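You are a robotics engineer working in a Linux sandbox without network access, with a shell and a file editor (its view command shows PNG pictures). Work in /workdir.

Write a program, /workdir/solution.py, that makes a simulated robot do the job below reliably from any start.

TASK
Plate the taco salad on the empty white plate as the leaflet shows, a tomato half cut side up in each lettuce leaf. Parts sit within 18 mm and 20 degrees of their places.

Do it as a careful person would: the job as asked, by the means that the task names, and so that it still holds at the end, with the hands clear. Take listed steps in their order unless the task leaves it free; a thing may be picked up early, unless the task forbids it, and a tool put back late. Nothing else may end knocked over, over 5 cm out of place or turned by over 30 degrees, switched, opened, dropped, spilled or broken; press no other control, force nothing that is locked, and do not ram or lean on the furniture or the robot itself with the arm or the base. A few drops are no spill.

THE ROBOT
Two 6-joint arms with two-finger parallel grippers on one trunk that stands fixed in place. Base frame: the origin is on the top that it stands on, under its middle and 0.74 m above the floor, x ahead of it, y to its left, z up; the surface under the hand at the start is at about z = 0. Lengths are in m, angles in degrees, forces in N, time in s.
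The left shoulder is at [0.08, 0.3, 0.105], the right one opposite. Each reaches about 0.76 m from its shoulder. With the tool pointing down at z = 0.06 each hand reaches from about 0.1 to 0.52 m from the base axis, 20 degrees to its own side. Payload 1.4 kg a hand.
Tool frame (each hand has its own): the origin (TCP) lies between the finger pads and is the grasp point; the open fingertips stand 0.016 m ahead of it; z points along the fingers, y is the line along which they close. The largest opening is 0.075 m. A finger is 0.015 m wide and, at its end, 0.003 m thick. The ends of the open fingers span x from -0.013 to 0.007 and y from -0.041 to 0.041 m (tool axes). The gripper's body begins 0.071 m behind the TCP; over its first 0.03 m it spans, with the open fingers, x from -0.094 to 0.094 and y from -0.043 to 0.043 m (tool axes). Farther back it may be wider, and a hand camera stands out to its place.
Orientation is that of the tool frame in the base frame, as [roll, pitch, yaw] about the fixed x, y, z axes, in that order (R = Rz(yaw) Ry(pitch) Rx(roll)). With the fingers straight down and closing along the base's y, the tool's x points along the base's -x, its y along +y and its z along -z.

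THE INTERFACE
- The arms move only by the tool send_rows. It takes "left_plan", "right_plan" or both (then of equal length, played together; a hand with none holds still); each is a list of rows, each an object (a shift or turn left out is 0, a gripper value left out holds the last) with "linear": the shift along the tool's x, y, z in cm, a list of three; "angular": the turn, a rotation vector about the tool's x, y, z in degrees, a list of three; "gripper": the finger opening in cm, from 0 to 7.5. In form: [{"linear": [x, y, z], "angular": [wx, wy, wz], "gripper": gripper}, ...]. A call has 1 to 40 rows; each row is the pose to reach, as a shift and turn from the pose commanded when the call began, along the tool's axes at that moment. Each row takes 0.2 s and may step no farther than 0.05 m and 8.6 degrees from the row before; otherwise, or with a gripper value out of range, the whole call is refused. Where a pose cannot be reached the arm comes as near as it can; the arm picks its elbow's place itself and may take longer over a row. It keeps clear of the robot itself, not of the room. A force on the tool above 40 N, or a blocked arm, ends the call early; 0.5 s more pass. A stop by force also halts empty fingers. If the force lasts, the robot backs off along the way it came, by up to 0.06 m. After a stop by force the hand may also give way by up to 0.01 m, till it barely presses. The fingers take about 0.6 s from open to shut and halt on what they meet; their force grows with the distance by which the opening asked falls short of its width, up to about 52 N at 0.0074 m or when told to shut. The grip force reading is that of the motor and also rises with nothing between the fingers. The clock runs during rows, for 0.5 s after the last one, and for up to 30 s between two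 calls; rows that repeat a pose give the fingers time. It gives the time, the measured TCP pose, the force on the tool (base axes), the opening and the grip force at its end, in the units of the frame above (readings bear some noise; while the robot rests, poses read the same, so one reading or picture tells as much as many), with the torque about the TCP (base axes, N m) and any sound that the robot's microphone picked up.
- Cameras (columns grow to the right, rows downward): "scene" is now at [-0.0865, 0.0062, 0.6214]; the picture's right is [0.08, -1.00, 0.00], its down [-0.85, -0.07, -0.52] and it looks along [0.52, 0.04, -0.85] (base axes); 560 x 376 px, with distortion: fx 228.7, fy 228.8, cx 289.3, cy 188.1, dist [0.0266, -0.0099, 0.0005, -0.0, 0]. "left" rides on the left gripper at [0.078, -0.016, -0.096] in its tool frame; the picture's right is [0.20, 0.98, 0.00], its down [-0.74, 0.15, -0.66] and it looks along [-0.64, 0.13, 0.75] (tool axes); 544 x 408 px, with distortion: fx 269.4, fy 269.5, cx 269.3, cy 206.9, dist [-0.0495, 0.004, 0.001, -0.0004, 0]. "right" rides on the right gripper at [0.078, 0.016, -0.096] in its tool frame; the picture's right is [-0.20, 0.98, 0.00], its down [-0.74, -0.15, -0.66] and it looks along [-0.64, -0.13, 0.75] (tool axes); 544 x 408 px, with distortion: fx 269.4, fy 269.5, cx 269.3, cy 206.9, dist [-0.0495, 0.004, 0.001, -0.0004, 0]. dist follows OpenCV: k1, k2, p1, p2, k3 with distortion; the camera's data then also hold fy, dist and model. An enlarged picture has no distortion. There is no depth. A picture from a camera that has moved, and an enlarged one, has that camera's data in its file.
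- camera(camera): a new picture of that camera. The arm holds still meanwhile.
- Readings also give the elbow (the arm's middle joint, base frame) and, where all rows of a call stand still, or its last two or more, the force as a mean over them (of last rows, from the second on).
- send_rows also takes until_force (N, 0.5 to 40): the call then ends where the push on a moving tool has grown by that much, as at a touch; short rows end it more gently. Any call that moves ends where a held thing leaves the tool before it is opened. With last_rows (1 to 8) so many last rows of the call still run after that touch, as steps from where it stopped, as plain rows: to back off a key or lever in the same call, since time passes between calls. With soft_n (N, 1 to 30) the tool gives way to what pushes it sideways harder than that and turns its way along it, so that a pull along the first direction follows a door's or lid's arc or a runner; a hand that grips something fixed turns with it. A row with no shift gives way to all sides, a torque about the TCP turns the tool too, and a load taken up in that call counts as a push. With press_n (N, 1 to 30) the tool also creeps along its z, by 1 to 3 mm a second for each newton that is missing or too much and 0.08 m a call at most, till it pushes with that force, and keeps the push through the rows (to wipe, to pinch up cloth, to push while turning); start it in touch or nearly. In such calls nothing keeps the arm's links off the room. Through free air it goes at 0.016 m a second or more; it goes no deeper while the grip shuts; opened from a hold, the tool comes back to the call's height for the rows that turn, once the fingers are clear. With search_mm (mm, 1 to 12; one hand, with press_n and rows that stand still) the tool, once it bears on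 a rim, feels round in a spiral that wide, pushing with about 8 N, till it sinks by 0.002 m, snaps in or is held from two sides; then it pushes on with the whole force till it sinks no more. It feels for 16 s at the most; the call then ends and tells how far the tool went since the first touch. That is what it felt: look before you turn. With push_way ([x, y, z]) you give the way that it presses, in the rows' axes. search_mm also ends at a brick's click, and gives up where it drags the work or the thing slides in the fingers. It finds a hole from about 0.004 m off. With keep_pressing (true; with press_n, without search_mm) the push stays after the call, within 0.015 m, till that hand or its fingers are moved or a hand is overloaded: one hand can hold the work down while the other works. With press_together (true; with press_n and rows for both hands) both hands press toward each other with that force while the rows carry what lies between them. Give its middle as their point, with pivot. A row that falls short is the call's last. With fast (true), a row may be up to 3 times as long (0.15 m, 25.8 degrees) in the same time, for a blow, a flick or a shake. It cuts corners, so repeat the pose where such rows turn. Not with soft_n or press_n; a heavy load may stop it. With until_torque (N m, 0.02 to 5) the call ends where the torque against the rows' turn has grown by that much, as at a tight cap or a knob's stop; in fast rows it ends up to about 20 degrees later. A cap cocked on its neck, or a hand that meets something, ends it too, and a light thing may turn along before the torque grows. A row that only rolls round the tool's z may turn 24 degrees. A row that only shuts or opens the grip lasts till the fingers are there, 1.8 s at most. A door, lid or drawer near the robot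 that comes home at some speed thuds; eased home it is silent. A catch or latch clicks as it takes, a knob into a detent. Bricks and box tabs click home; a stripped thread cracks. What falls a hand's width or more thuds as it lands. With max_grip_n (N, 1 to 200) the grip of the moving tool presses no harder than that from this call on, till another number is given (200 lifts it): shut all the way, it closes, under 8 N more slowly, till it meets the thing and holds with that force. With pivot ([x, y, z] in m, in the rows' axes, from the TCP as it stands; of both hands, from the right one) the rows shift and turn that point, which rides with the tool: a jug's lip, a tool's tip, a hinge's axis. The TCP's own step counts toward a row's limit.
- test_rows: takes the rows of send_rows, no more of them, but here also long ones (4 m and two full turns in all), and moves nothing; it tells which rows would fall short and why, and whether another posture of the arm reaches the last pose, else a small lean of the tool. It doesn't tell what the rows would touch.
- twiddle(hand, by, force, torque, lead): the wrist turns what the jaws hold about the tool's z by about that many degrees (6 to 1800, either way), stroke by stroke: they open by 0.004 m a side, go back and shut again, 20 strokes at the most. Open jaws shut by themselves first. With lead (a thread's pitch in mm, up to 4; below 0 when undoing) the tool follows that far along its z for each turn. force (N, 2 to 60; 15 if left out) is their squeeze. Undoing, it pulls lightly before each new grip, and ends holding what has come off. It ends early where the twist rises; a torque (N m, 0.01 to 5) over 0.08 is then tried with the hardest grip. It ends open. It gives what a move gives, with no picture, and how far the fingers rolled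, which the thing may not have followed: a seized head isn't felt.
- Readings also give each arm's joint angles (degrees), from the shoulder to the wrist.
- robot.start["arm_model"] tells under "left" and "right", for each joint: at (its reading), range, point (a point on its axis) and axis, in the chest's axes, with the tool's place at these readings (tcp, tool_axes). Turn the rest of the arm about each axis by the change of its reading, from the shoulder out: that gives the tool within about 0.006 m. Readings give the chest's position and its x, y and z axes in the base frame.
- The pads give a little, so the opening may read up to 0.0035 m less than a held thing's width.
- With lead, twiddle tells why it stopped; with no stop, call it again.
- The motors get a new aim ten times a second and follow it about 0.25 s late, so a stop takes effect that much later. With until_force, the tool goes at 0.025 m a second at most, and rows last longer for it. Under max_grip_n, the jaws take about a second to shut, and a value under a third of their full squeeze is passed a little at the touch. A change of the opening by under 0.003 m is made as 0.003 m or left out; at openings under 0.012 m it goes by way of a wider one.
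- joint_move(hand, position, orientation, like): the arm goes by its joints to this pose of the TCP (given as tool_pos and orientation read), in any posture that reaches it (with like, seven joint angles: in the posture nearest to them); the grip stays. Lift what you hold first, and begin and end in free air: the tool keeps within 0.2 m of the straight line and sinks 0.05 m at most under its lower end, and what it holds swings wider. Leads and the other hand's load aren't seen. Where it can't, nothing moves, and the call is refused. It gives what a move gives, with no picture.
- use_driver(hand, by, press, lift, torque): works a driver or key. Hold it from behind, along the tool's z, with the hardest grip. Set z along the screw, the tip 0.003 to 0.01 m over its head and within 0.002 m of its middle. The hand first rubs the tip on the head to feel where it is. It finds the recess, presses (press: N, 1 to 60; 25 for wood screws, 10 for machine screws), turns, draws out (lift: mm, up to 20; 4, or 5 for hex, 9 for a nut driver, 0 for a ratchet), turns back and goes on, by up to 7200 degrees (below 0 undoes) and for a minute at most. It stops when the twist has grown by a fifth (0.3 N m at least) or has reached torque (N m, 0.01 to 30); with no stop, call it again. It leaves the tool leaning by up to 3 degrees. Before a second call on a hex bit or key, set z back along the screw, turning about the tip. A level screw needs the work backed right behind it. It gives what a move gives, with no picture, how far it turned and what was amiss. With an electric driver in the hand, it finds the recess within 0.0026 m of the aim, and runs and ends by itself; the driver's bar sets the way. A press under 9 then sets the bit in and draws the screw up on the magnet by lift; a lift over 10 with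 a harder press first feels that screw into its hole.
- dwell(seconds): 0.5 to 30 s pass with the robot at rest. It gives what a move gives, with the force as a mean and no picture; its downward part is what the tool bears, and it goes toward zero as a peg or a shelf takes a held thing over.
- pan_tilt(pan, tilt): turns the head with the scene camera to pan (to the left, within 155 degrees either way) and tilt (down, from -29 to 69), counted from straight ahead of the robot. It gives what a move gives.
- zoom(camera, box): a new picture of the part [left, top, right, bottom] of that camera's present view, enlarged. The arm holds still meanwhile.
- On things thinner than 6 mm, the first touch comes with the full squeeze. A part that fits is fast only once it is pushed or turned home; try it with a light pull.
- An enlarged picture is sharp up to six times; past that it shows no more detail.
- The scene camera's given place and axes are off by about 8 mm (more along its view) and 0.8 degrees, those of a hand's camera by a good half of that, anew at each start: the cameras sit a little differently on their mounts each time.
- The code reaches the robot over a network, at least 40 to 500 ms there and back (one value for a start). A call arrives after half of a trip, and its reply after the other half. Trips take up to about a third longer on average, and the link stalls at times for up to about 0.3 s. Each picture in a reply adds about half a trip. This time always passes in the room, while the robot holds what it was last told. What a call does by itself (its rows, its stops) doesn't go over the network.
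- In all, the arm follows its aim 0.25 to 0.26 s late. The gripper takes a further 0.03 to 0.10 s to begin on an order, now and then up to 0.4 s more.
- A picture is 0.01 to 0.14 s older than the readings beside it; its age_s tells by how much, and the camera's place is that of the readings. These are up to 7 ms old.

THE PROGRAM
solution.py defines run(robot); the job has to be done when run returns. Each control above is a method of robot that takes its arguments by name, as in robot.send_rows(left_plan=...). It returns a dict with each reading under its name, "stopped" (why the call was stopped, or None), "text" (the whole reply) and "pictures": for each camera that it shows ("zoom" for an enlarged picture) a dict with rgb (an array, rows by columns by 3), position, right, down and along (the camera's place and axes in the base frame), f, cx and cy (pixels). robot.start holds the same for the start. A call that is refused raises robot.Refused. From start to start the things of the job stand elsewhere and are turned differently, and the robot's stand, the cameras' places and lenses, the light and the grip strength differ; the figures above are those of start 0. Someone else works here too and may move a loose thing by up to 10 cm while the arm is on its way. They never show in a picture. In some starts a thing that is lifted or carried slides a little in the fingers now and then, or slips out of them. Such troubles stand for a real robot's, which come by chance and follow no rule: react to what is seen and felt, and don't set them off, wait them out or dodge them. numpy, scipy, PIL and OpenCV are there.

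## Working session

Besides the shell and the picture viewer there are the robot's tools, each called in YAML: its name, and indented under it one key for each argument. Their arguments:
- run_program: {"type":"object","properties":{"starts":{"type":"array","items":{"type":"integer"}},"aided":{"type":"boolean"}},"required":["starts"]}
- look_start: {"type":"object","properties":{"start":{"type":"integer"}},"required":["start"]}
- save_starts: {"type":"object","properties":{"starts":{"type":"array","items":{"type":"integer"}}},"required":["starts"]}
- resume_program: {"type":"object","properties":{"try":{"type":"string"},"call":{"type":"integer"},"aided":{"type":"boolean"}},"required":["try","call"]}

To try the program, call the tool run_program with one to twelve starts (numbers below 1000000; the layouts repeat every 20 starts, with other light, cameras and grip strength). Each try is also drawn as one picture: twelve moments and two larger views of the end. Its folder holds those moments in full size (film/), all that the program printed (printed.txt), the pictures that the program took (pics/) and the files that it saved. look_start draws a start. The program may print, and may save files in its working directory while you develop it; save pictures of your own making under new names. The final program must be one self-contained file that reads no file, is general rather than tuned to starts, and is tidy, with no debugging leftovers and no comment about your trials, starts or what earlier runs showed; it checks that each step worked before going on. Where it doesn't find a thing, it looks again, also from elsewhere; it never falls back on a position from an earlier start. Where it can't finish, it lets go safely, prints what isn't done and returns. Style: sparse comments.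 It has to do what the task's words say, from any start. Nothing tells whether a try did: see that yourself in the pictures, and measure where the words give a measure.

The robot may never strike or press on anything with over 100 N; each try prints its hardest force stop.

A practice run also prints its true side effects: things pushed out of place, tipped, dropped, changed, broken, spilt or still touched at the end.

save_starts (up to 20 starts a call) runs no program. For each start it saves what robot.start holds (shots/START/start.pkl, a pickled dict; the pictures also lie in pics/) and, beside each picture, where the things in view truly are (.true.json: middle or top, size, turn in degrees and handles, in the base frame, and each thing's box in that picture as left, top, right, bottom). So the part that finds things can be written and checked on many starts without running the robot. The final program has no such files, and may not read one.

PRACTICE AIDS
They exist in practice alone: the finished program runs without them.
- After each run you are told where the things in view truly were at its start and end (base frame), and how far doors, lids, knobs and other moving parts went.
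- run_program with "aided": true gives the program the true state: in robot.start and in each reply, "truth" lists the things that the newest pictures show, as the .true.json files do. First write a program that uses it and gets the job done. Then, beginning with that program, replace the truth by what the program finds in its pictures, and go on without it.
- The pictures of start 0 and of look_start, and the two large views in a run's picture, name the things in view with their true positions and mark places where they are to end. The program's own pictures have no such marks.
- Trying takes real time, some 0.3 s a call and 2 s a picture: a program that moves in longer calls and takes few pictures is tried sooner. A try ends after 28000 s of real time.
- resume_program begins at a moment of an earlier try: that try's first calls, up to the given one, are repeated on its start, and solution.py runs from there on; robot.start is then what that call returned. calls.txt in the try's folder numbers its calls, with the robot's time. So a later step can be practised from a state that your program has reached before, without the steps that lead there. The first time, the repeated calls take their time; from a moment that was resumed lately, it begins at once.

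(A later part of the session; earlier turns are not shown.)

```bash
cd /workdir; cat src/d_calib.py src/e_table.py
```

```text
# ------------------------------------------------ plate, leaflet, calibration

FLOOR, BOARD = 0.006, 0.007
PLATE_RIM = ring(0.146, 0.0225, count=144)
SHEET = np.array([[0.0, 0.21, 0.003], [0.0, -0.21, 0.003], [0.146, -0.21, 0.266], [0.146, 0.21, 0.266]])
FINGERTIPS = np.array([[0.004, -0.0397, 0.016], [0.004, 0.0397, 0.016]])


def best_on_grid(score, centre, steps, counts):
    axes = [c + s * np.arange(-n, n + 1) for c, s, n in zip(centre, steps, counts)]
    grid = np.stack(np.meshgrid(*axes), -1).reshape(-1, len(axes))
    scores = np.concatenate([score(part) for part in np.array_split(grid, len(grid) // 4000 + 1)])
    return grid[scores.argmax()], scores.max()


def woodiness(view):
    """High on wood, low on china; not a number on food and on the robot's dark parts."""
    red, green, blue = cv2.split(cv2.GaussianBlur(view.rgb.astype(np.float32), (0, 0), 0.8))
    other = (np.maximum(red, blue) < 45) | (green > 1.1 * red) | (red > 2.2 * green)
    return np.where(grown(other, 2) | view.blocked, np.nan, (red - blue) / (red + blue + 10))


def rim_edges(view, T, plate, reach):
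    """Points of the plate's rim, with where they show in the picture and the edge's normal there."""
    points = (PLATE_RIM + plate)[(PLATE_RIM + plate - T[:3, 3]) @ T[:3, 2] > 0.04]
    pixels = view.project(points, T)
    along = view.project(points + np.cross(UP, points - plate) * 0.01, T) - pixels
    normals = along[:, ::-1] * [-1, 1] / (np.linalg.norm(along, axis=1, keepdims=True) + 1e-9)
    steps = np.arange(-reach - 1.25, reach + 1.3, 0.25)
    profile = sample(woodiness(view), pixels[:, None] + steps[:, None] * normals[:, None])
    rise = np.nan_to_num(profile[:, 10:] - profile[:, :-10])
    found = rise.max(1) > 0.12
    return points[found] - plate, (pixels + steps[rise.argmax(1) + 5, None] * normals)[found], normals[found]


def rim_misfit(view, T, plate, edges):
    points, pixels, normals = edges
    return ((view.project(points + plate, T) - pixels) * normals).sum(1)


def find_plate(view):
    """The plate's middle on the table, or None."""
    field = woodiness(view)

    def score(spots):
        inner, outer = (sample(field, view.project(np.c_[spots, np.zeros(len(spots))][:, None]
                                                   + ring(r, 0.0225, count=36))) for r in (0.138, 0.154))
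        return np.nan_to_num(np.clip(outer - inner, -0.2, 0.2)).mean(1)

    xy, strength = best_on_grid(score, (0.36, 0.0), (0.006, 0.006), (48, 64))
    if strength < 0.08:
        return None
    scale = view.focal[0] / np.linalg.norm(view.T[:3, 3] - [*xy, 0])
    for reach in (0.012 * scale, 0.005 * scale):
        edges = rim_edges(view, view.T, np.r_[xy, 0], reach)
        xy = least_squares(lambda p: rim_misfit(view, view.T, np.r_[p, 0], edges), xy, loss='soft_l1').x
    return np.r_[xy, 0] if len(edges[0]) > 50 else None


def find_leaflet(view, plate):
    """The pose of the middle of the leaflet's foot, with x away from the reader, or None."""
    blue = np.log(cv2.GaussianBlur(view.rgb[..., 2].astype(np.float32), (0, 0), 0.8) + 5)
    sides = np.roll(SHEET, -1, 0) - SHEET
    outline = (SHEET + np.linspace(0.05, 0.95, 12)[:, None, None] * sides).reshape(-1, 3)
    inward = np.tile(np.roll(sides / np.linalg.norm(sides, axis=1, keepdims=True), -1, 0), (12, 1))

    def contrast(rows, band):
        turn = rot_z(rows[:, 2])
        T = pose(turn, plate) @ pose(rot(np.outer(rows[:, 3], [0, 1, 0])), rows[:, :3] * [1, 1, 0])
        inner, outer = (sample(blue, view.project(apply(T, outline + side * band * inward))) for side in (1, -1))
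        return np.nan_to_num(np.tanh((inner - outer) / 0.35)).mean(1)

    best, _ = best_on_grid(lambda rows: contrast(rows, 0.01),
                           (0.2, 0, 0, 0), (0.012, 0.015, 4 * DEG, 0), (11, 11, 18, 0))
    for step in (0.004, 0.002, 0.001):
        best, strength = best_on_grid(lambda rows: contrast(rows, 0.003 + step), best,
                                      step * np.array([1, 1, 4, 5]), (5, 4, 4, 3))
    return pose(rot_z(best[2]), plate) @ pose(p=best[:3] * [1, 1, 0]) if strength > 0.45 else None


def table_direction(view, near):
    """The direction square to the table's long edges, close to this one."""
    wood = colours(view, 300)['wood']
    edge = view.on_level(np.argwhere(wood & ~shrunk(wood, 1))[:, ::-1], 0)
    angles = near + np.arange(-7, 7.1, 0.25) * DEG
    counts = np.array([[np.histogram(edge @ way, np.arange(-1 + phase, 1 + phase - 0.003, 0.006))[0]
                        for phase in (0, 0.002, 0.004)] for way in heading(angles)])
    return angles[(counts ** 3).sum((1, 2)).argmax()]


def fingertips(view, T):
    """Where the tips of the open fingers show against the plate, given the camera's pose in the tool frame."""
    grey = cv2.GaussianBlur(view.rgb.max(2).astype(np.float32), (0, 0), 0.7)
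    tips = np.full((2, 2), np.nan)
    for tip, (u, v) in zip(tips, view.project(FINGERTIPS, T).astype(int)):
        window = grey[v - 35:v + 50, u - 35:u + 35]
        dark = window < (np.percentile(window, 3) + np.median(window)) / 2 - 0.1 * np.median(window)
        fingers = [blob for blob in blobs(dark, 60) if blob[-1].any() and not blob[0].any()]
        if fingers:
            rows, columns = np.nonzero(max(fingers, key=np.sum))
            tip[:] = columns[rows <= rows.min() + 2].mean() + u - 35, rows.min() - 0.5 + v - 35
    return tips


def match_rim(view, plate, tcp, spread, reaches):
    """The plate's rim in a hand's picture, and the shift and turn of the hand that explain it."""
    def moved(x):
        return nudged(pose(p=tcp), x) @ pose(p=-tcp) @ view.T

    x, spread = np.zeros(6), np.repeat(spread, 3)
    for reach in reaches:
        edges = rim_edges(view, moved(x), plate, reach)
        x = least_squares(lambda x: np.r_[rim_misfit(view, moved(x), plate, edges) / 3, x / spread / 3], x,
                          loss='cauchy', f_scale=max(reach / 15, 0.25), x_scale=spread, ftol=1e-3).x
    return edges, x


def plate_colour(view, plate):
    inside = view.cover(ring(0.1, FLOOR) + plate)
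    bright = view.rgb.max(2) > 0.7 * np.percentile(view.rgb.max(2)[inside], 80)
    return np.median(view.rgb[inside & bright], 0)


def calibrate(head, rounds):
    """Fits the joints' offsets and the cameras' seats to the plate's rim and the fingertips.

    A round is an arm, its views of the plate with the poses read, and a view from the head."""
    data = []
    for arm, shots, overview in rounds:
        plate = find_plate(overview)
        tips = np.nanmedian([fingertips(view, inv(read) @ view.given) for view, read in shots], 0)
        data.append((plate, tips, rim_edges(overview, overview.T, plate, 0.005 * overview.focal[0] / 0.7),
                     [match_rim(view, plate, read[:3, 3], (0.02, 0.15), (45, 30, 20, 10, 5, 3))[0]
                      for view, read in shots]))
    spread = np.r_[[0.006] * 3, [0.01] * 3, np.tile(np.r_[[0.1] * 2, [0.035] * 6, [0.004] * 3, [0.007] * 3], len(rounds))]

    def misfit(x):
        result = [x / spread]
        for (arm, shots, overview), (plate, tips, rim, edges), y in zip(rounds, data, x[6:].reshape(-1, 14)):
            plate, seat = plate + [y[0], y[1], 0], nudged(arm.mount, y[8:]) @ inv(arm.mount)
            T = nudged(head.view.given, x[:6]) @ inv(head.view.given) @ overview.given
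            result.append(rim_misfit(overview, T, plate, rim) * 60 / overview.focal[0])
            for (view, read), seen in zip(shots, edges):
                T = arm.true_pose(read, y[2:8]) @ seat @ inv(read) @ view.given
                result.append(rim_misfit(view, T, plate, seen) * 0.1)
            result.append(np.nan_to_num(view.project(FINGERTIPS, seat @ inv(read) @ view.given) - tips).ravel())
        return np.concatenate(result)

    fit = least_squares(misfit, np.zeros(len(spread)), x_scale=spread, loss='soft_l1', ftol=1e-4)
    head.seat = inv(head.view.given) @ nudged(head.view.given, fit.x[:6])
    for (arm, _, _), y in zip(rounds, fit.x[6:].reshape(-1, 14)):
        arm.offsets, arm.seat = y[2:8], nudged(arm.mount, y[8:]) @ inv(arm.mount)
    log('calibration', [(np.degrees(y[2:8]), y[8:11] * 1e3) for y in fit.x[6:].reshape(-1, 14)], fit.cost)  #D


# --------------------------------------------------------------- the table

STOCK = {'bowl': 1, 'salsa': 1, 'sour cream': 1, 'leaf': 3, 'lime': 2, 'tomato': 3}
SEEDS = {'bowl': ('green', 300, 0.04), 'salsa': ('ripe', 350, 0.03), 'sour cream': ('blue', 100, 0.027),
         'leaf': ('leafy', 700, 0.018), 'lime': ('leafy', 300, 0.016), 'tomato': ('scarlet', 130, 0.015)}
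TIPPING = {'bowl': 0.08, 'salsa': 0.08, 'sour cream': 0.08, 'leaf': 0.12, 'lime': 0.15, 'tomato': 0.4}
TILES = [[(0, 1), (0, -1), (-0.7, -1), (-0.7, 1), (-1, 0)], [(0, -2), (0, 2), (-1, -2), (-1, 2), (1, -1.5), (1, 1.5)]]
LEAF_FLOOR = 0.003


class Part:
    def __init__(self, kind, T, doubt=0.0):
        self.kind, self.T, self.doubt, self.stops = kind, T, doubt, 0
        self.seen, self.verdict = None, (0.0, 0.0)  #D

    @property
    def points(self):
        return apply(self.T, SHAPES[self.kind])

    def surroundings(self, margin):
        return np.vstack([self.points + step for step in ring(margin, 0, count=4)])


def tipping_cost(kind, tilt):
    usual = tilt / TIPPING[kind]
    if kind == 'tomato':
        return np.interp(tilt / DEG, (0, 58, 75, 160, 175), (0, 0.02, 0.25, 0.25, 0.06))
    return 0.008 * np.minimum(usual, 4) + (0 if kind == 'lime' else 0.05 * np.maximum(usual - 4, 0) ** 2)


def mirrored(T, eye):
    """The other pose of a tomato half that has the same outline: its cut face turned toward the eye, or away."""
    face = apply(T, 0.008 * UP)
    sight = (face - eye) / np.linalg.norm(face - eye)
    axis = T[:3, 2] - 2 * (T[:3, 2] @ sight) * sight
    other = pose(rot(swing(axis)), face - 0.008 * axis)
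    rise = Part('tomato', other).points[:, 2].min() - Part('tomato', T).points[:, 2].min()
    return shifted(other, -rise * sight / sight[2])


def holds(leaf, T):
    return leaf.kind == 'leaf' and np.linalg.norm(apply(inv(leaf.T), T[:3, 3])[:2] / (0.036, 0.018)) < 1


def resting(kind, T, level):
    """The poses T, raised or lowered till the part stands on this level."""
    return shifted(T, np.multiply.outer(level - apply(T, SHAPES[kind])[..., 2].min(-1), UP))


class Table:
    """What is known of the things on the table."""

    def __init__(self, head):
        self.head, self.parts, self.disproved = head, [], []
        self.plate = self.leaflet = self.facing = None

    @property
    def layout(self):
        return pose(rot_z(self.facing), self.plate)

    def on_plate(self, T):
        return gap(T, pose(p=self.plate)) < 0.135

    def missing(self):
        return [kind for kind, count in STOCK.items() if sum(part.kind == kind for part in self.parts) < count]

    def level(self, matcher, kind, T):
        """The height of what a part stands on, and how unsure that is."""
        if self.on_plate(T):
            return FLOOR + LEAF_FLOOR * (kind == 'tomato' and any(holds(part, T) for part in self.parts)), 0.002
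        if kind in ('bowl', 'salsa', 'sour cream'):
            return 0.004, 0.004
        around = apply(T, SHAPES[kind] * [1.3, 1.3, 0]) * [1, 1, 0]
        pale = (matcher.at('white', pose(), around) > 0).sum()
        wood = (matcher.at('wood', pose(), around) > 0).sum()
        return (BOARD if pale > 2 * wood else 0.0), (0.002 if min(pale, wood) < 0.1 * (pale + wood) else 0.004)

    def fit(self, matcher, kind, T, reach, lean=np.eye(3)):
        """The pose of a standing part near T, and the verdict on it. It has this lean unless another fits far better."""
        eye = matcher.view.T[:3, 3]
        matcher.hide([part for part in self.parts if not holds(part, T) and not holds(Part(kind, T), part.T)
                      and 0.03 < gap(part.T, T) < 0.16
                      and np.linalg.norm(part.T[:3, 3] - eye) < np.linalg.norm(T[:3, 3] - eye)])
        start = T

        def cost(poses):
            rise = apply(poses, SHAPES[kind][::3])[..., 2].min(1) - level
            astray = np.linalg.norm(poses[:, :2, 3] - start[:2, 3], axis=1) / (2 * reach)
            return (matcher.misfit(kind, poses) + 0.02 * (rise / unsure) ** 2 + 0.01 * astray ** 2
                    + tipping_cost(kind, tilt_of(poses)))

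        tip = TIPPING[kind]
        level, unsure = self.level(matcher, kind, T)
        if reach > 0.008:
            grid = shifted(T, np.mgrid[-7:8, -7:8, :1].reshape(3, -1).T * reach / 3)
            T = grid[(cost(grid) - 0.4 * matcher.in_sight(kind, grid)).argmin()]
        T = search(cost, T, [0.005, 0.005, 0.002, tip, tip, 0.2], 12)
        if kind == 'bowl':
            turned = T @ pose(rot_z(np.arange(48) * 7.5 * DEG))
            T = turned[cost(turned).argmin()]
        level, unsure = self.level(matcher, kind, T)
        guesses = [T, mirrored(T, eye)] if kind == 'tomato' and tilt_of(T) > 0.4 else [T]
        fits = np.array([search(cost, guess, [0.002, 0.002, 0.002, tip / 2, tip / 2, 0.05], 10) for guess in guesses])
        tipped = fits[cost(fits).argmin()]
        plain = pose(lean @ rot_z(yaw_of(tipped)), tipped[:3, 3])
        plain = search(cost, resting(kind, plain, level), [0.003, 0.003, 0.002, 0, 0, 0.08], 9)
        costs = cost(np.array([plain, tipped]))
        self.gain = costs[0] - costs[1], tilt_of(tipped)  #D
        T = plain if costs[0] < costs[1] + (0.11 if kind == 'leaf' else 0.07) else tipped
        return T, matcher.verdict(kind, T)

    def track(self, matcher, part, reach, close=False):
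        """Finds a known part again near where it was. Tells whether it is there; None if the view doesn't show."""
        matcher.hide([])
        if matcher.in_sight(part.kind, part.T) < 0.3:
            return None
        keep_lean = close and part.kind != 'tomato'
        T, verdict = self.fit(matcher, part.kind, part.T, reach, rot(swing(part.T[:3, 2]) * keep_lean))
        share, expected = matcher.in_sight(part.kind, T), matcher.in_sight(part.kind, part.T)
        part.verdict = verdict, share  #D
        if verdict < 1 and (share > 0.75 or share > 0.45 and (close or gap(T, part.T) > 0.008)):
            part.T = T
            return True
        gone = expected > 0.3 and matcher.verdict(part.kind, part.T) > 1.6 and (verdict > 1.3 or share < 0.3)
        return False if gone else None

    def possible(self, spot):
        ahead, aside, _ = apply(inv(self.leaflet), spot)
        return (ahead < 0 or abs(aside) > 0.26) and 0.06 < np.linalg.norm(spot[:2]) < 0.9 and spot[0] > -0.05

    def detect(self, matchers):
        """Adds the missing parts that show in these views, keeping the best matches of each kind."""
        for kind in self.missing():
            known, tried, cut_off = len(self.parts), set(), []
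            room = STOCK[kind] - sum(part.kind == kind for part in self.parts)
            for matcher in matchers * 2 if kind in ('leaf', 'lime', 'tomato') else matchers:
                for spots in self.unexplained(matcher, kind):
                    if (matcher, *spots[1]) not in tried:
                        tried.add((matcher, *spots[1]))
                        cut_off += self.try_at(matcher, kind, spots)
            for part in cut_off:
                if not self.twin(part):
                    spot = part.T[:3, 3]
                    self.try_at(Matcher(self.head.zoom(part.surroundings(0.06)), spot), kind, spot[None])
            self.parts[known:] = sorted(self.parts[known:], key=lambda part: part.doubt)[:room]

    def twin(self, part):
        """The known part that lies where this one would."""
        return next((other for other in self.parts
                     if gap(other.T, part.T) < 0.02 and (part.kind, other.kind) != ('tomato', 'leaf')), None)

    def unexplained(self, matcher, kind):
        """For each patch of this kind's colour that no known part covers, its middle and its thickest spot."""
        name, least, height = SEEDS[kind]
        mask = filled(grown(matcher.masks[name], 0.001 * matcher.scale))
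        for part in self.parts:
            if part.kind != 'leaf' or kind != 'tomato':
                mask &= ~grown(matcher.view.cover(part.points), 0.003 * matcher.scale)
        for blob in blobs(mask, least * 1e-6 * matcher.scale ** 2):
            thickest = np.unravel_index(depth_inside(blob).argmax(), blob.shape)[::-1]
            spots = matcher.view.on_level([np.argwhere(blob).mean(0)[::-1], thickest], height)
            if self.possible(spots[0]):
                yield spots

    def try_at(self, matcher, kind, spots):
        """Adds a part that fits near these spots; one that the picture's edge cuts off is given back instead."""
        turns = rot_z(np.arange(24) * 15 * DEG)
        if kind == 'tomato':
            turns = np.concatenate([turns[::2] @ rot([tip, 0, 0]) for tip in (0.0, 0.45, 0.9, 3.0)])
        offsets = np.vstack([ring(radius, 0, count=8) for radius in (0.001, 0.006, 0.013, 0.025)])
        if kind == 'bowl':
            spots = spots - 0.007 * UP
        poses = pose(turns[:, None, None], spots[:, None] + offsets).reshape(-1, 4, 4)
        poses = resting(kind, poses, 0.005)
        matcher.hide([])
        scores = matcher.misfit(kind, poses)
        if scores.min() > 0.85:
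            return []
        T, verdict = self.fit(matcher, kind, poses[scores.argmin()], 0.005)
        log('  try', kind, T[:3, 3] * 1e3, round(scores.min(), 2), round(verdict, 2), round(matcher.in_sight(kind, T), 2), level=2)  #D
        part = Part(kind, T, verdict + 0.4 * sum(old.kind == kind and gap(old.T, T) < 0.02 for old in self.disproved))
        if (np.abs(matcher.view.project(part.points) / matcher.view.size - 0.5) > 0.5).any():
            return [part] if verdict < 1 else []
        twin = self.twin(part)
        around = ring(np.abs(SHAPES[kind]).max() + 0.012, 0) + T[:3, 3] * [1, 1, 0]
        ground = np.fmax(*(matcher.at(name, pose(), around) for name in ('wood', 'white')))
        if verdict < 0.9 and matcher.in_sight(kind, T) > 0.3 and (ground > 0).mean() > 0.2:
            part.verdict = verdict, 1  #D
            if twin is None:
                self.parts.append(part)
            elif twin.kind == kind and part.doubt < twin.doubt:
                twin.T, twin.doubt = T, part.doubt
        return []

    def follow_plate(self, view):
        """Takes the plate's place from this view, and with it that of what lies on it. Gives how far it has moved."""
        plate = find_plate(view)
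        if plate is None:
            return 0.0
        moved = np.linalg.norm(plate - self.plate)
        for part in self.parts:
            if moved > 0.006 and self.on_plate(part.T):
                part.T = shifted(part.T, plate - self.plate)
        self.plate = plate
        return moved

    def survey(self):
        """Looks at all parts from the head, and searches the table for those that aren't where they were."""
        self.follow_plate(self.head.look())
        waiting = sorted(self.parts, key=lambda part: part.T[0, 3])
        centres, matchers = [self.plate], []
        while centres:
            centre = centres.pop()
            near = [part for part in waiting if gap(part.T, pose(p=centre)) < 0.2]
            points = [part.surroundings(0.03) for part in near]
            view = self.head.zoom(np.vstack(points + [ring(0.165, 0.02) + centre] * (centre is self.plate)))
            if centre is self.plate:
                self.follow_plate(view)
            matcher = Matcher(view, centre)
            for part in near:
                waiting.remove(part)
                if self.track(matcher, part, 0.005) is False:
                    log('  lost', part.kind, part.T[:3, 3] * 1e3, part.verdict)  #D
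                    self.parts.remove(part)
            matchers.append(matcher)
            centres = [part.T[:3, 3] for part in waiting[:1]]
        known = list(self.parts)
        for tiles in TILES:
            if self.missing() or any(part.doubt > 0.75 for part in self.parts[len(known):]):
                centres = [apply(self.layout, np.array([0.03 + 0.24 * x, 0.27 * y, 0.02])) for x, y in tiles]
                matchers += [Matcher(self.head.zoom(ring(0.2, 0) + centre), centre) for centre in centres]
                self.parts = list(known)
                self.detect(matchers)
```

```bash
cd /workdir; cat src/c_vision.py; cat dev/spy.py
```

```text
# ------------------------------------------------------------------ shapes

def lime_skin(along, arc):
    x, turn = (v.ravel() for v in np.meshgrid(along, arc))
    radius = 0.0245 * np.sqrt(1 - (x / 0.029) ** 2)
    normals = np.stack([x * 0.64, radius * np.cos(turn), radius * np.sin(turn)], 1)
    return np.stack([x, normals[:, 1] - 0.012, normals[:, 2] - 0.012], 1), normals / 0.024


def lime_flesh():
    side = np.array([[x, -0.012, z] for x in np.linspace(-0.016, 0.016, 5) for z in (-0.009, -0.002, 0.004)])
    ends = np.array([[x, y, z] for x in (-0.021, 0.021) for y, z in ((-0.009, -0.009), (-0.009, 0), (0, -0.009))])
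    normals = [[0, -1, 0]] * len(side) + [[0, 0, -1]] * len(side) + (np.sign(ends) * [1, 0, 0]).tolist()
    return np.vstack([side, side[:, [0, 2, 1]], ends]), np.array(normals)


def patch(z, *radii):
    points = np.vstack([ring(radius, z, count=12) for radius in radii])
    return points, np.tile(UP, (len(points), 1))


def tomato_red():
    face, up = patch(0.008, 0.0135)
    skin = np.vstack([ring(np.cos(t), -np.sin(t), count=8) for t in (0.3, 0.7, 1.1)])
    return np.vstack([face, 0.008 * UP + 0.0135 * skin]), np.vstack([up, skin])


RIM = ring(0.0548 + 0.0042 * np.cos(np.arange(80) * np.pi / 5), 0.0265, count=80)
POT = np.vstack([ring(0.0225, 0.015, count=24), ring(0.0215, -0.015, count=24)])
POT_LIPS = ring(0.0221, 0.015, count=32), ring(0.0194, 0.0148, count=32)
SHAPES = {
    'bowl': np.vstack([RIM, ring(0.047, 0.0), ring(0.032, -0.027)]),
    'leaf': np.vstack([ring(0.0424, 0.0103, 0.0231, 40), ring(0.037, -0.002, 0.0205, 24), ring(0.022, -0.0105, 0.012, 12)]),
    'tomato': np.vstack([ring(0.0153, 0.008, count=32)] + [ring(0.0146 * np.cos(t), 0.008 - 0.0164 * np.sin(t), count=20)
                                                            for t in (0.3, 0.6, 0.9, 1.2, 1.5)]),
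    'sour cream': POT,
    'salsa': POT,
    'lime': np.vstack([lime_skin(np.linspace(-0.021, 0.021, 11), np.linspace(0, np.pi / 2, 8))[0],
                       [[-0.021, -0.012, -0.012], [0.021, -0.012, -0.012]]]),
}
OUTLINES = {'leaf': 'leafy', 'lime': 'leafy', 'tomato': 'ripe'}
LIPS = {'salsa': ('dark', 'ripe'), 'sour cream': ('blue', 'blue')}
MARKS = {
    'leaf': [('leafy', patch(0.002, 0.006, 0.015))],
    'lime': [('skin', lime_skin(np.linspace(-0.017, 0.017, 5), np.linspace(0.2, 1.37, 5))), ('flesh', lime_flesh())],
    'tomato': [('core', patch(0.008, 0.0015)), ('red', tomato_red())],
    'salsa': [('black', patch(0.015, 0.0212)), ('ripe', patch(0.012, 0.006, 0.014))],
    'sour cream': [('blue', patch(0.015, 0.0212)), ('white', patch(0.012, 0.006, 0.014))],
}
LIMITS = {'bowl': 0.48, 'leaf': 0.28, 'lime': 0.2, 'tomato': 0.4, 'salsa': 0.36, 'sour cream': 0.28}


# ------------------------------------------------------------------ vision

WAYS = ring(1, 0, count=28)[:, :2].astype(np.float32)
RANDOM = np.random.default_rng(0)


def grown(mask, by):
    size = 2 * max(int(round(by)), 0) + 1
    return cv2.dilate(mask.astype(np.uint8), cv2.getStructuringElement(cv2.MORPH_ELLIPSE, (size, size))) > 0


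def shrunk(mask, by):
    return ~grown(~mask, by)


def filled(mask):
    mask = mask.astype(np.uint8)
    contours = cv2.findContours(mask, cv2.RETR_EXTERNAL, cv2.CHAIN_APPROX_SIMPLE)[0]
    return cv2.drawContours(mask, contours, -1, 1, -1) > 0


def blobs(mask, least=1):
    count, labels, stats, _ = cv2.connectedComponentsWithStats(mask.astype(np.uint8))
    return [labels == i for i in range(1, count) if stats[i, cv2.CC_STAT_AREA] >= least]


def touching(mask, seeds):
    labels = cv2.connectedComponents(mask.astype(np.uint8))[1]
    return np.isin(labels, labels[seeds & mask])


def depth_inside(mask):
    return cv2.distanceTransform(mask.astype(np.uint8), cv2.DIST_L2, cv2.DIST_MASK_PRECISE)


def blurred(field, sigma):
    return cv2.GaussianBlur(field.astype(np.float32), (0, 0), max(sigma, 0.5))


def sample(field, pixels):
    flat = pixels.reshape(-1, pixels.shape[-2], 2).astype(np.float32)
    return cv2.remap(field, flat, None, cv2.INTER_LINEAR, borderValue=np.nan).reshape(pixels.shape[:-1])


def colours(view, scale):
    """Masks of the colours that tell the things apart; scale is in pixels a metre."""
    balanced = blurred(view.rgb, 0.0003 * scale) / view.white.astype(np.float32)
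    hue, sat, value = cv2.split(cv2.cvtColor(balanced, cv2.COLOR_RGB2HSV))
    hue = np.where(hue > 320, hue - 360, hue)
    green = (hue > np.where(sat > 0.55, 47, 57)) & (hue < 150) & (value > 0.1) & ~view.blocked
    green &= sat > np.interp(value, (0.1, 0.2, 0.3, 0.6), (0.75, 0.45, 0.38, 0.17))
    red = (hue < 24) & (sat > 0.55) & (value > 0.2) & ~view.blocked
    ripe = filled(touching(red | (hue < 19) & (sat > 0.24) & (value > 0.2) & ~view.blocked, red))
    pale = blurred(balanced[..., 2] / (balanced[..., 0] + 0.01), 0.0007 * scale)
    skin = green & (sat > 0.7) & (hue > 72)
    return {
        'green': green,
        'leafy': filled(green | grown(touching(ripe, grown(green, 0.003 * scale)), 0.0015 * scale)),
        'skin': skin,
        'flesh': green & ~skin,
        'red': red,
        'ripe': ripe,
        'scarlet': red & (hue > 10.5) & (sat > 0.7),
        'core': shrunk(ripe, 0.001 * scale) & (pale > np.percentile(pale[red] if red.any() else 1, 25) + 0.08),
        'blue': (hue > 190) & (hue < 250) & (sat > 0.25) & (value > 0.08),
        'dark': (balanced[..., 1] < 0.18) | ripe,
        'black': ~red & (value < 0.3),
        'meat': blurred(balanced[..., 1], 0.001 * scale) < 0.25,
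        'white': (sat < 0.24) & (value > 0.3),
        'wood': (hue > 26) & (hue < 50) & (sat > 0.4),
    }


def search(cost, T, spread, rounds=18, count=160):
    """The cheapest pose near T, by drawing poses ever closer round the best ones."""
    mean, cover, spread = np.zeros(6), np.eye(6), np.array(spread)
    for _ in range(rounds):
        drawn = RANDOM.multivariate_normal(mean, cover, count, method='cholesky')
        best = drawn[np.argsort(cost(nudged(T, drawn * spread)))[:count // 8]]
        cover = 0.35 * cover + 0.65 * (best - mean).T @ (best - mean) / len(best) + 1e-8 * np.eye(6)
        mean = best.mean(0)
    return nudged(T, mean * spread)


class Matcher:
    """Tells how badly poses of a part fit a view: 0 is a perfect fit, 1 is none."""

    def __init__(self, view, near):
        self.view, self.lenient = view, False
        self.scale = view.focal[0] / max((near - view.T[:3, 3]) @ view.T[:3, 2], 0.05)
        self.masks = colours(view, self.scale)
        red, green, blue = cv2.split(np.log(blurred(view.rgb, 0.0004 * self.scale) + 4))
        self.whole = {'tan': red - blue, 'light': red + green}
        self.hide([])

    def hide(self, parts):
        """Leaves out what these parts cover."""
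        self.hidden, self.fields = self.view.blocked.copy(), {}
        for part in parts:
            self.hidden |= grown(self.view.cover(part.points), 0.001 * self.scale)

    def field(self, name):
        """The distance into a mask in metres; not a number where the view is blocked."""
        if name not in self.whole:
            mask = self.masks[name]
            signed = np.where(mask, depth_inside(mask) - 0.5, 0.5 - depth_inside(~mask)) / self.scale
            self.whole[name] = np.clip(signed, -1, 1)
        if name not in self.fields:
            self.fields[name] = np.where(self.hidden, np.nan, self.whole[name]).astype(np.float32)
        return self.fields[name]

    def at(self, name, T, points):
        return sample(self.field(name), self.view.project(apply(T, points)))

    def eye(self, T):
        return (inv(T) @ self.view.T[:, 3])[:, :3]

    def mean(self, costs, weights=1.0):
        seen = np.isfinite(costs) * weights
        unseen = 0.3 + (0 if self.lenient else (weights - seen).sum(1))
        return ((np.nan_to_num(costs) * seen).sum(1) + 0.25 * unseen) / (seen.sum(1) + unseen)

    def in_sight(self, kind, T):
        """The share of the part that this view would show."""
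        return np.isfinite(self.at('light', T, SHAPES[kind])).mean(-1)

    def verdict(self, kind, T):
        """The misfit of what can be seen, in units of the most that a true match has."""
        self.lenient = True
        misfit = self.misfit(kind, T[None])[0]
        self.lenient = False
        return misfit / LIMITS[kind]

    def misfit(self, kind, T):
        if kind == 'bowl':
            return self.bowl_misfit(T)
        off, weights = self.lip_offsets(kind, T) if kind in LIPS else self.outline_offsets(kind, T)
        total = self.mean(np.tanh(np.hypot(off, 0.0003) / 0.003) - 0.1, weights)
        for name, (points, normals) in MARKS[kind]:
            rays = self.eye(T)[:, None] - points
            facing = np.clip(3 * (rays * normals).sum(2) / np.linalg.norm(rays, axis=2) - 0.3, 0, 1)
            total += 0.25 * self.mean(0.5 - 0.5 * np.tanh(self.at(name, T, points) / 0.0007 + 0.5), facing)
        return total

    def outline_offsets(self, kind, T):
        pixels = self.view.project(apply(T, SHAPES[kind])).astype(np.float32)
        corners = np.take_along_axis(pixels, (pixels @ WAYS.T).argmax(1)[..., None], 1)
        sides = np.roll(corners, 1, 1) - corners
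        lengths = np.tile(np.linalg.norm(sides, axis=2), 3) + 1e-6
        outline = np.hstack([corners + share * sides for share in (0.1, 0.5, 0.9)])
        return sample(self.field(OUTLINES[kind]), outline), lengths / lengths.mean(1, keepdims=True)

    def lip_offsets(self, kind, T):
        """A pot's lip shows its outer edge on the far side and its inner edge on the near side."""
        outer, inner = (self.at(name, T, points) for name, points in zip(LIPS[kind], POT_LIPS))
        towards = self.eye(T)[:, :2] / np.linalg.norm(self.eye(T)[:, :2], axis=1, keepdims=True)
        return np.where(towards @ POT_LIPS[0][:, :2].T > 0.007, inner, outer), 1.0

    def bowl_misfit(self, T):
        eye = self.eye(T)[:, None]

        def open_to_view(points):
            crossing = points + (eye - points) * (0.0265 - points[:, 2:]) / (eye[..., 2:] - points[:, 2:])
            return np.clip((0.052 - np.linalg.norm(crossing[..., :2], axis=2)) / 0.004, 0, 1)

        filling = np.vstack([ring(radius, 0.003, count=24) for radius in (0.024, 0.034, 0.041)])
        lettuce = filling[:48][filling[:48, 0] > 0.004] + 0.009 * UP
        meat = filling[filling[:, 0] < -0.008] + 0.002 * UP
        inside = lambda name, points: 0.5 + 0.5 * np.tanh(self.at(name, T, points) / 0.002)
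        total = 0.3 * self.mean(np.abs(open_to_view(lettuce) - inside('green', lettuce)))
        total += 0.3 * self.mean(np.abs(open_to_view(meat) - inside('meat', meat)))
        total += 0.3 * self.mean(np.maximum(inside('meat', RIM), inside('green', RIM)))
        if self.lenient:
            total += 0.4 * np.maximum(self.mean(1 - inside('meat', meat), open_to_view(meat)) - 0.4, 0)
            shown = self.mean(open_to_view(filling) * np.maximum(inside('meat', filling), inside('green', filling)))
            self.shown = shown  #D
            total += 3 * np.maximum(0.2 - shown, 0)
        pixels = self.view.project(apply(T, RIM))
        along = np.roll(pixels, -1, 1) - np.roll(pixels, 1, 1)
        across = along[..., ::-1] * [-1, 1] * self.scale / (np.linalg.norm(along, axis=2, keepdims=True) + 1e-9)
        beside = lambda name, by: sample(self.field(name), pixels + across * by)
        step = sum(beside('tan', -by) - beside('tan', by) for by in (0.0015, 0.004))
        ridge = 2 * beside('light', 0) - beside('light', 0.0025) - beside('light', -0.0025)
        rays = eye - RIM
        skyline = np.clip(2.5 - (rays[..., :2] * RIM[:, :2]).sum(2) / (0.011 * rays[..., 2]), 0, 1)
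        total += 0.3 * self.mean(0.5 - 0.5 * np.tanh(step / 0.6), skyline)
        return total + 0.3 * self.mean(0.5 - 0.5 * np.tanh(ridge / 0.6))


import pickle, time, atexit
VIEWS = []
import builtins
LOGF = open('log.txt', 'w')


def print(*a):
    builtins.print(*a, file=LOGF, flush=True)
    if not str(a[0]).startswith((' ', 'SURVEY', 'options', 'calibration', 'facing')) or str(a[0]).startswith(('  STOP', '  SOUND')):
        builtins.print(*a)


def score(things, facing):
    plate = np.array([t for t in things if t['name'] == 'serving plate'][0]['centre'])
    out = []
    for step in STEPS:
        for kind, b in step:
            a = facing + (b or 0) * DEG
            spot = plate + (b is not None) * CIRCLE * heading(np.array(a))
            c = [t for t in things if KIND.get(t['name']) == kind]
            if not c:
                out.append(kind[:3] + '?')
                continue
            t = min(c, key=lambda t: np.linalg.norm((t['centre'] - spot)[:2]))
            turn = wrap(t['yaw'] - (a + FACING[kind]) / DEG, 180 if kind == 'leaf' else 360) if kind in FACING else None
            out.append(f"{kind[:3]}{np.linalg.norm((t['centre'] - spot)[:2]) * 1e3:.0f}" + (f"/{turn:.0f}" if turn is not None else '') + (f"t{t['tilt']}" if t.get('tilt', 0) > 3 else ''))
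    return ' '.join(out)


def keep_view(label, view, part, before, arm):
    VIEWS.append(dict(label=label, view=dict(view.__dict__), kind=part.kind, T=part.T, before=before, tool=arm.tool, width=arm.width, side=arm.side, truth=TRUE['things'], n=TRUE['robot'].n))


np.set_printoptions(linewidth=200, suppress=True, precision=1, legacy='1.25')
VERB = 1
TRUE = {'things': [], 'robot': None, 'calls': []}
KIND = {'filled tortilla bowl': 'bowl', 'salsa pot': 'salsa', 'sour cream pot': 'sour cream', 'lettuce leaf': 'leaf', 'vine tomato half': 'tomato', 'lime wedge': 'lime'}


def log(*a, level=1):
    if level <= VERB:
        print(*[np.round(x, 2) if isinstance(x, tuple) and x and isinstance(x[0], float) and 0 else ('(%.2f %.2f)' % x if isinstance(x, tuple) and x and isinstance(x[0], (float, np.floating)) else x) for x in a])


class Spy:
    def __init__(self, robot):
        self.r, self.start, self.Refused = robot, robot.start, robot.Refused
        self.n = 0
        TRUE['robot'] = self

    def __getattr__(self, name):
        def call(**k):
            reply = getattr(self.r, name)(**k)
            self.n += 1
            if reply.get('truth') and reply.get('pictures'):
                TRUE['things'] = reply['truth']
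            if reply.get('stopped'):
                print('  STOP', self.n, reply['stopped'])
            for line in reply['text'].split('\n'):
                if 'sound' in line or 'heard' in line:
                    print('  SOUND', self.n, line)
            TRUE['calls'].append((name, k, {a: b for a, b in reply.items() if a != 'text'}))
            return reply
        return call


def truth_of(part):
    near = [t for t in TRUE['things'] if KIND.get(t['name']) == part.kind]
    if not near:
        return ''
    t = min(near, key=lambda t: np.linalg.norm(np.array(t['centre']) - part.T[:3, 3]))
    return f"| err {(part.T[:3, 3] - t['centre']) * 1e3} yaw {wrap(yaw_of(part.T) / DEG - t['yaw'], 180):.0f} ttilt {t['tilt']} z {t['centre'][2]}"


def report(cook):
    t = cook.table
    out = []
    for place in cook.tries:
        p = cook.occupant(place, 2)
        if p:
            out.append(f"{place[0][:3]}{cook.fault(p, place)*10:.0f}/{p.verdict[0]*10:.0f}")
    TRUE.setdefault('parts', []).append((TRUE['robot'].n, t.plate, [(p.kind, p.T) for p in t.parts]))
    worst = max(t.parts, key=lambda p: p.verdict[0])
    print('SURVEY', TRUE['robot'].n, len(t.parts), t.missing() or '', 'worst', worst.kind, round(worst.verdict[0], 2), ' '.join(out))


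def final(cook):
    atexit.unregister(final)
    pickle.dump(VIEWS, open('views.pkl', 'wb'))
    pickle.dump((dict(TRUE['robot'].start), TRUE['calls'], TRUE.get('parts'), cook.head.seat, cook.head.white, cook.table.leaflet, cook.table.facing, [(a.offsets, a.seat, a.white) for a in cook.arms]), open('calls.pkl', 'wb'))
    print('FINAL tries', {k: round(v, 1) for k, v in cook.tries.items() if v > 1.3}, 'cpu', round(time.process_time()))
    if TRUE['things'] and cook.table.facing is not None:
        cook.head.look()
        print('SCORE', score(TRUE['things'], round(cook.table.facing / (15 * DEG)) * 15 * DEG))


def slant(tool):
    return round(np.degrees(np.arccos(min(1, -tool[2, 2]))))
```

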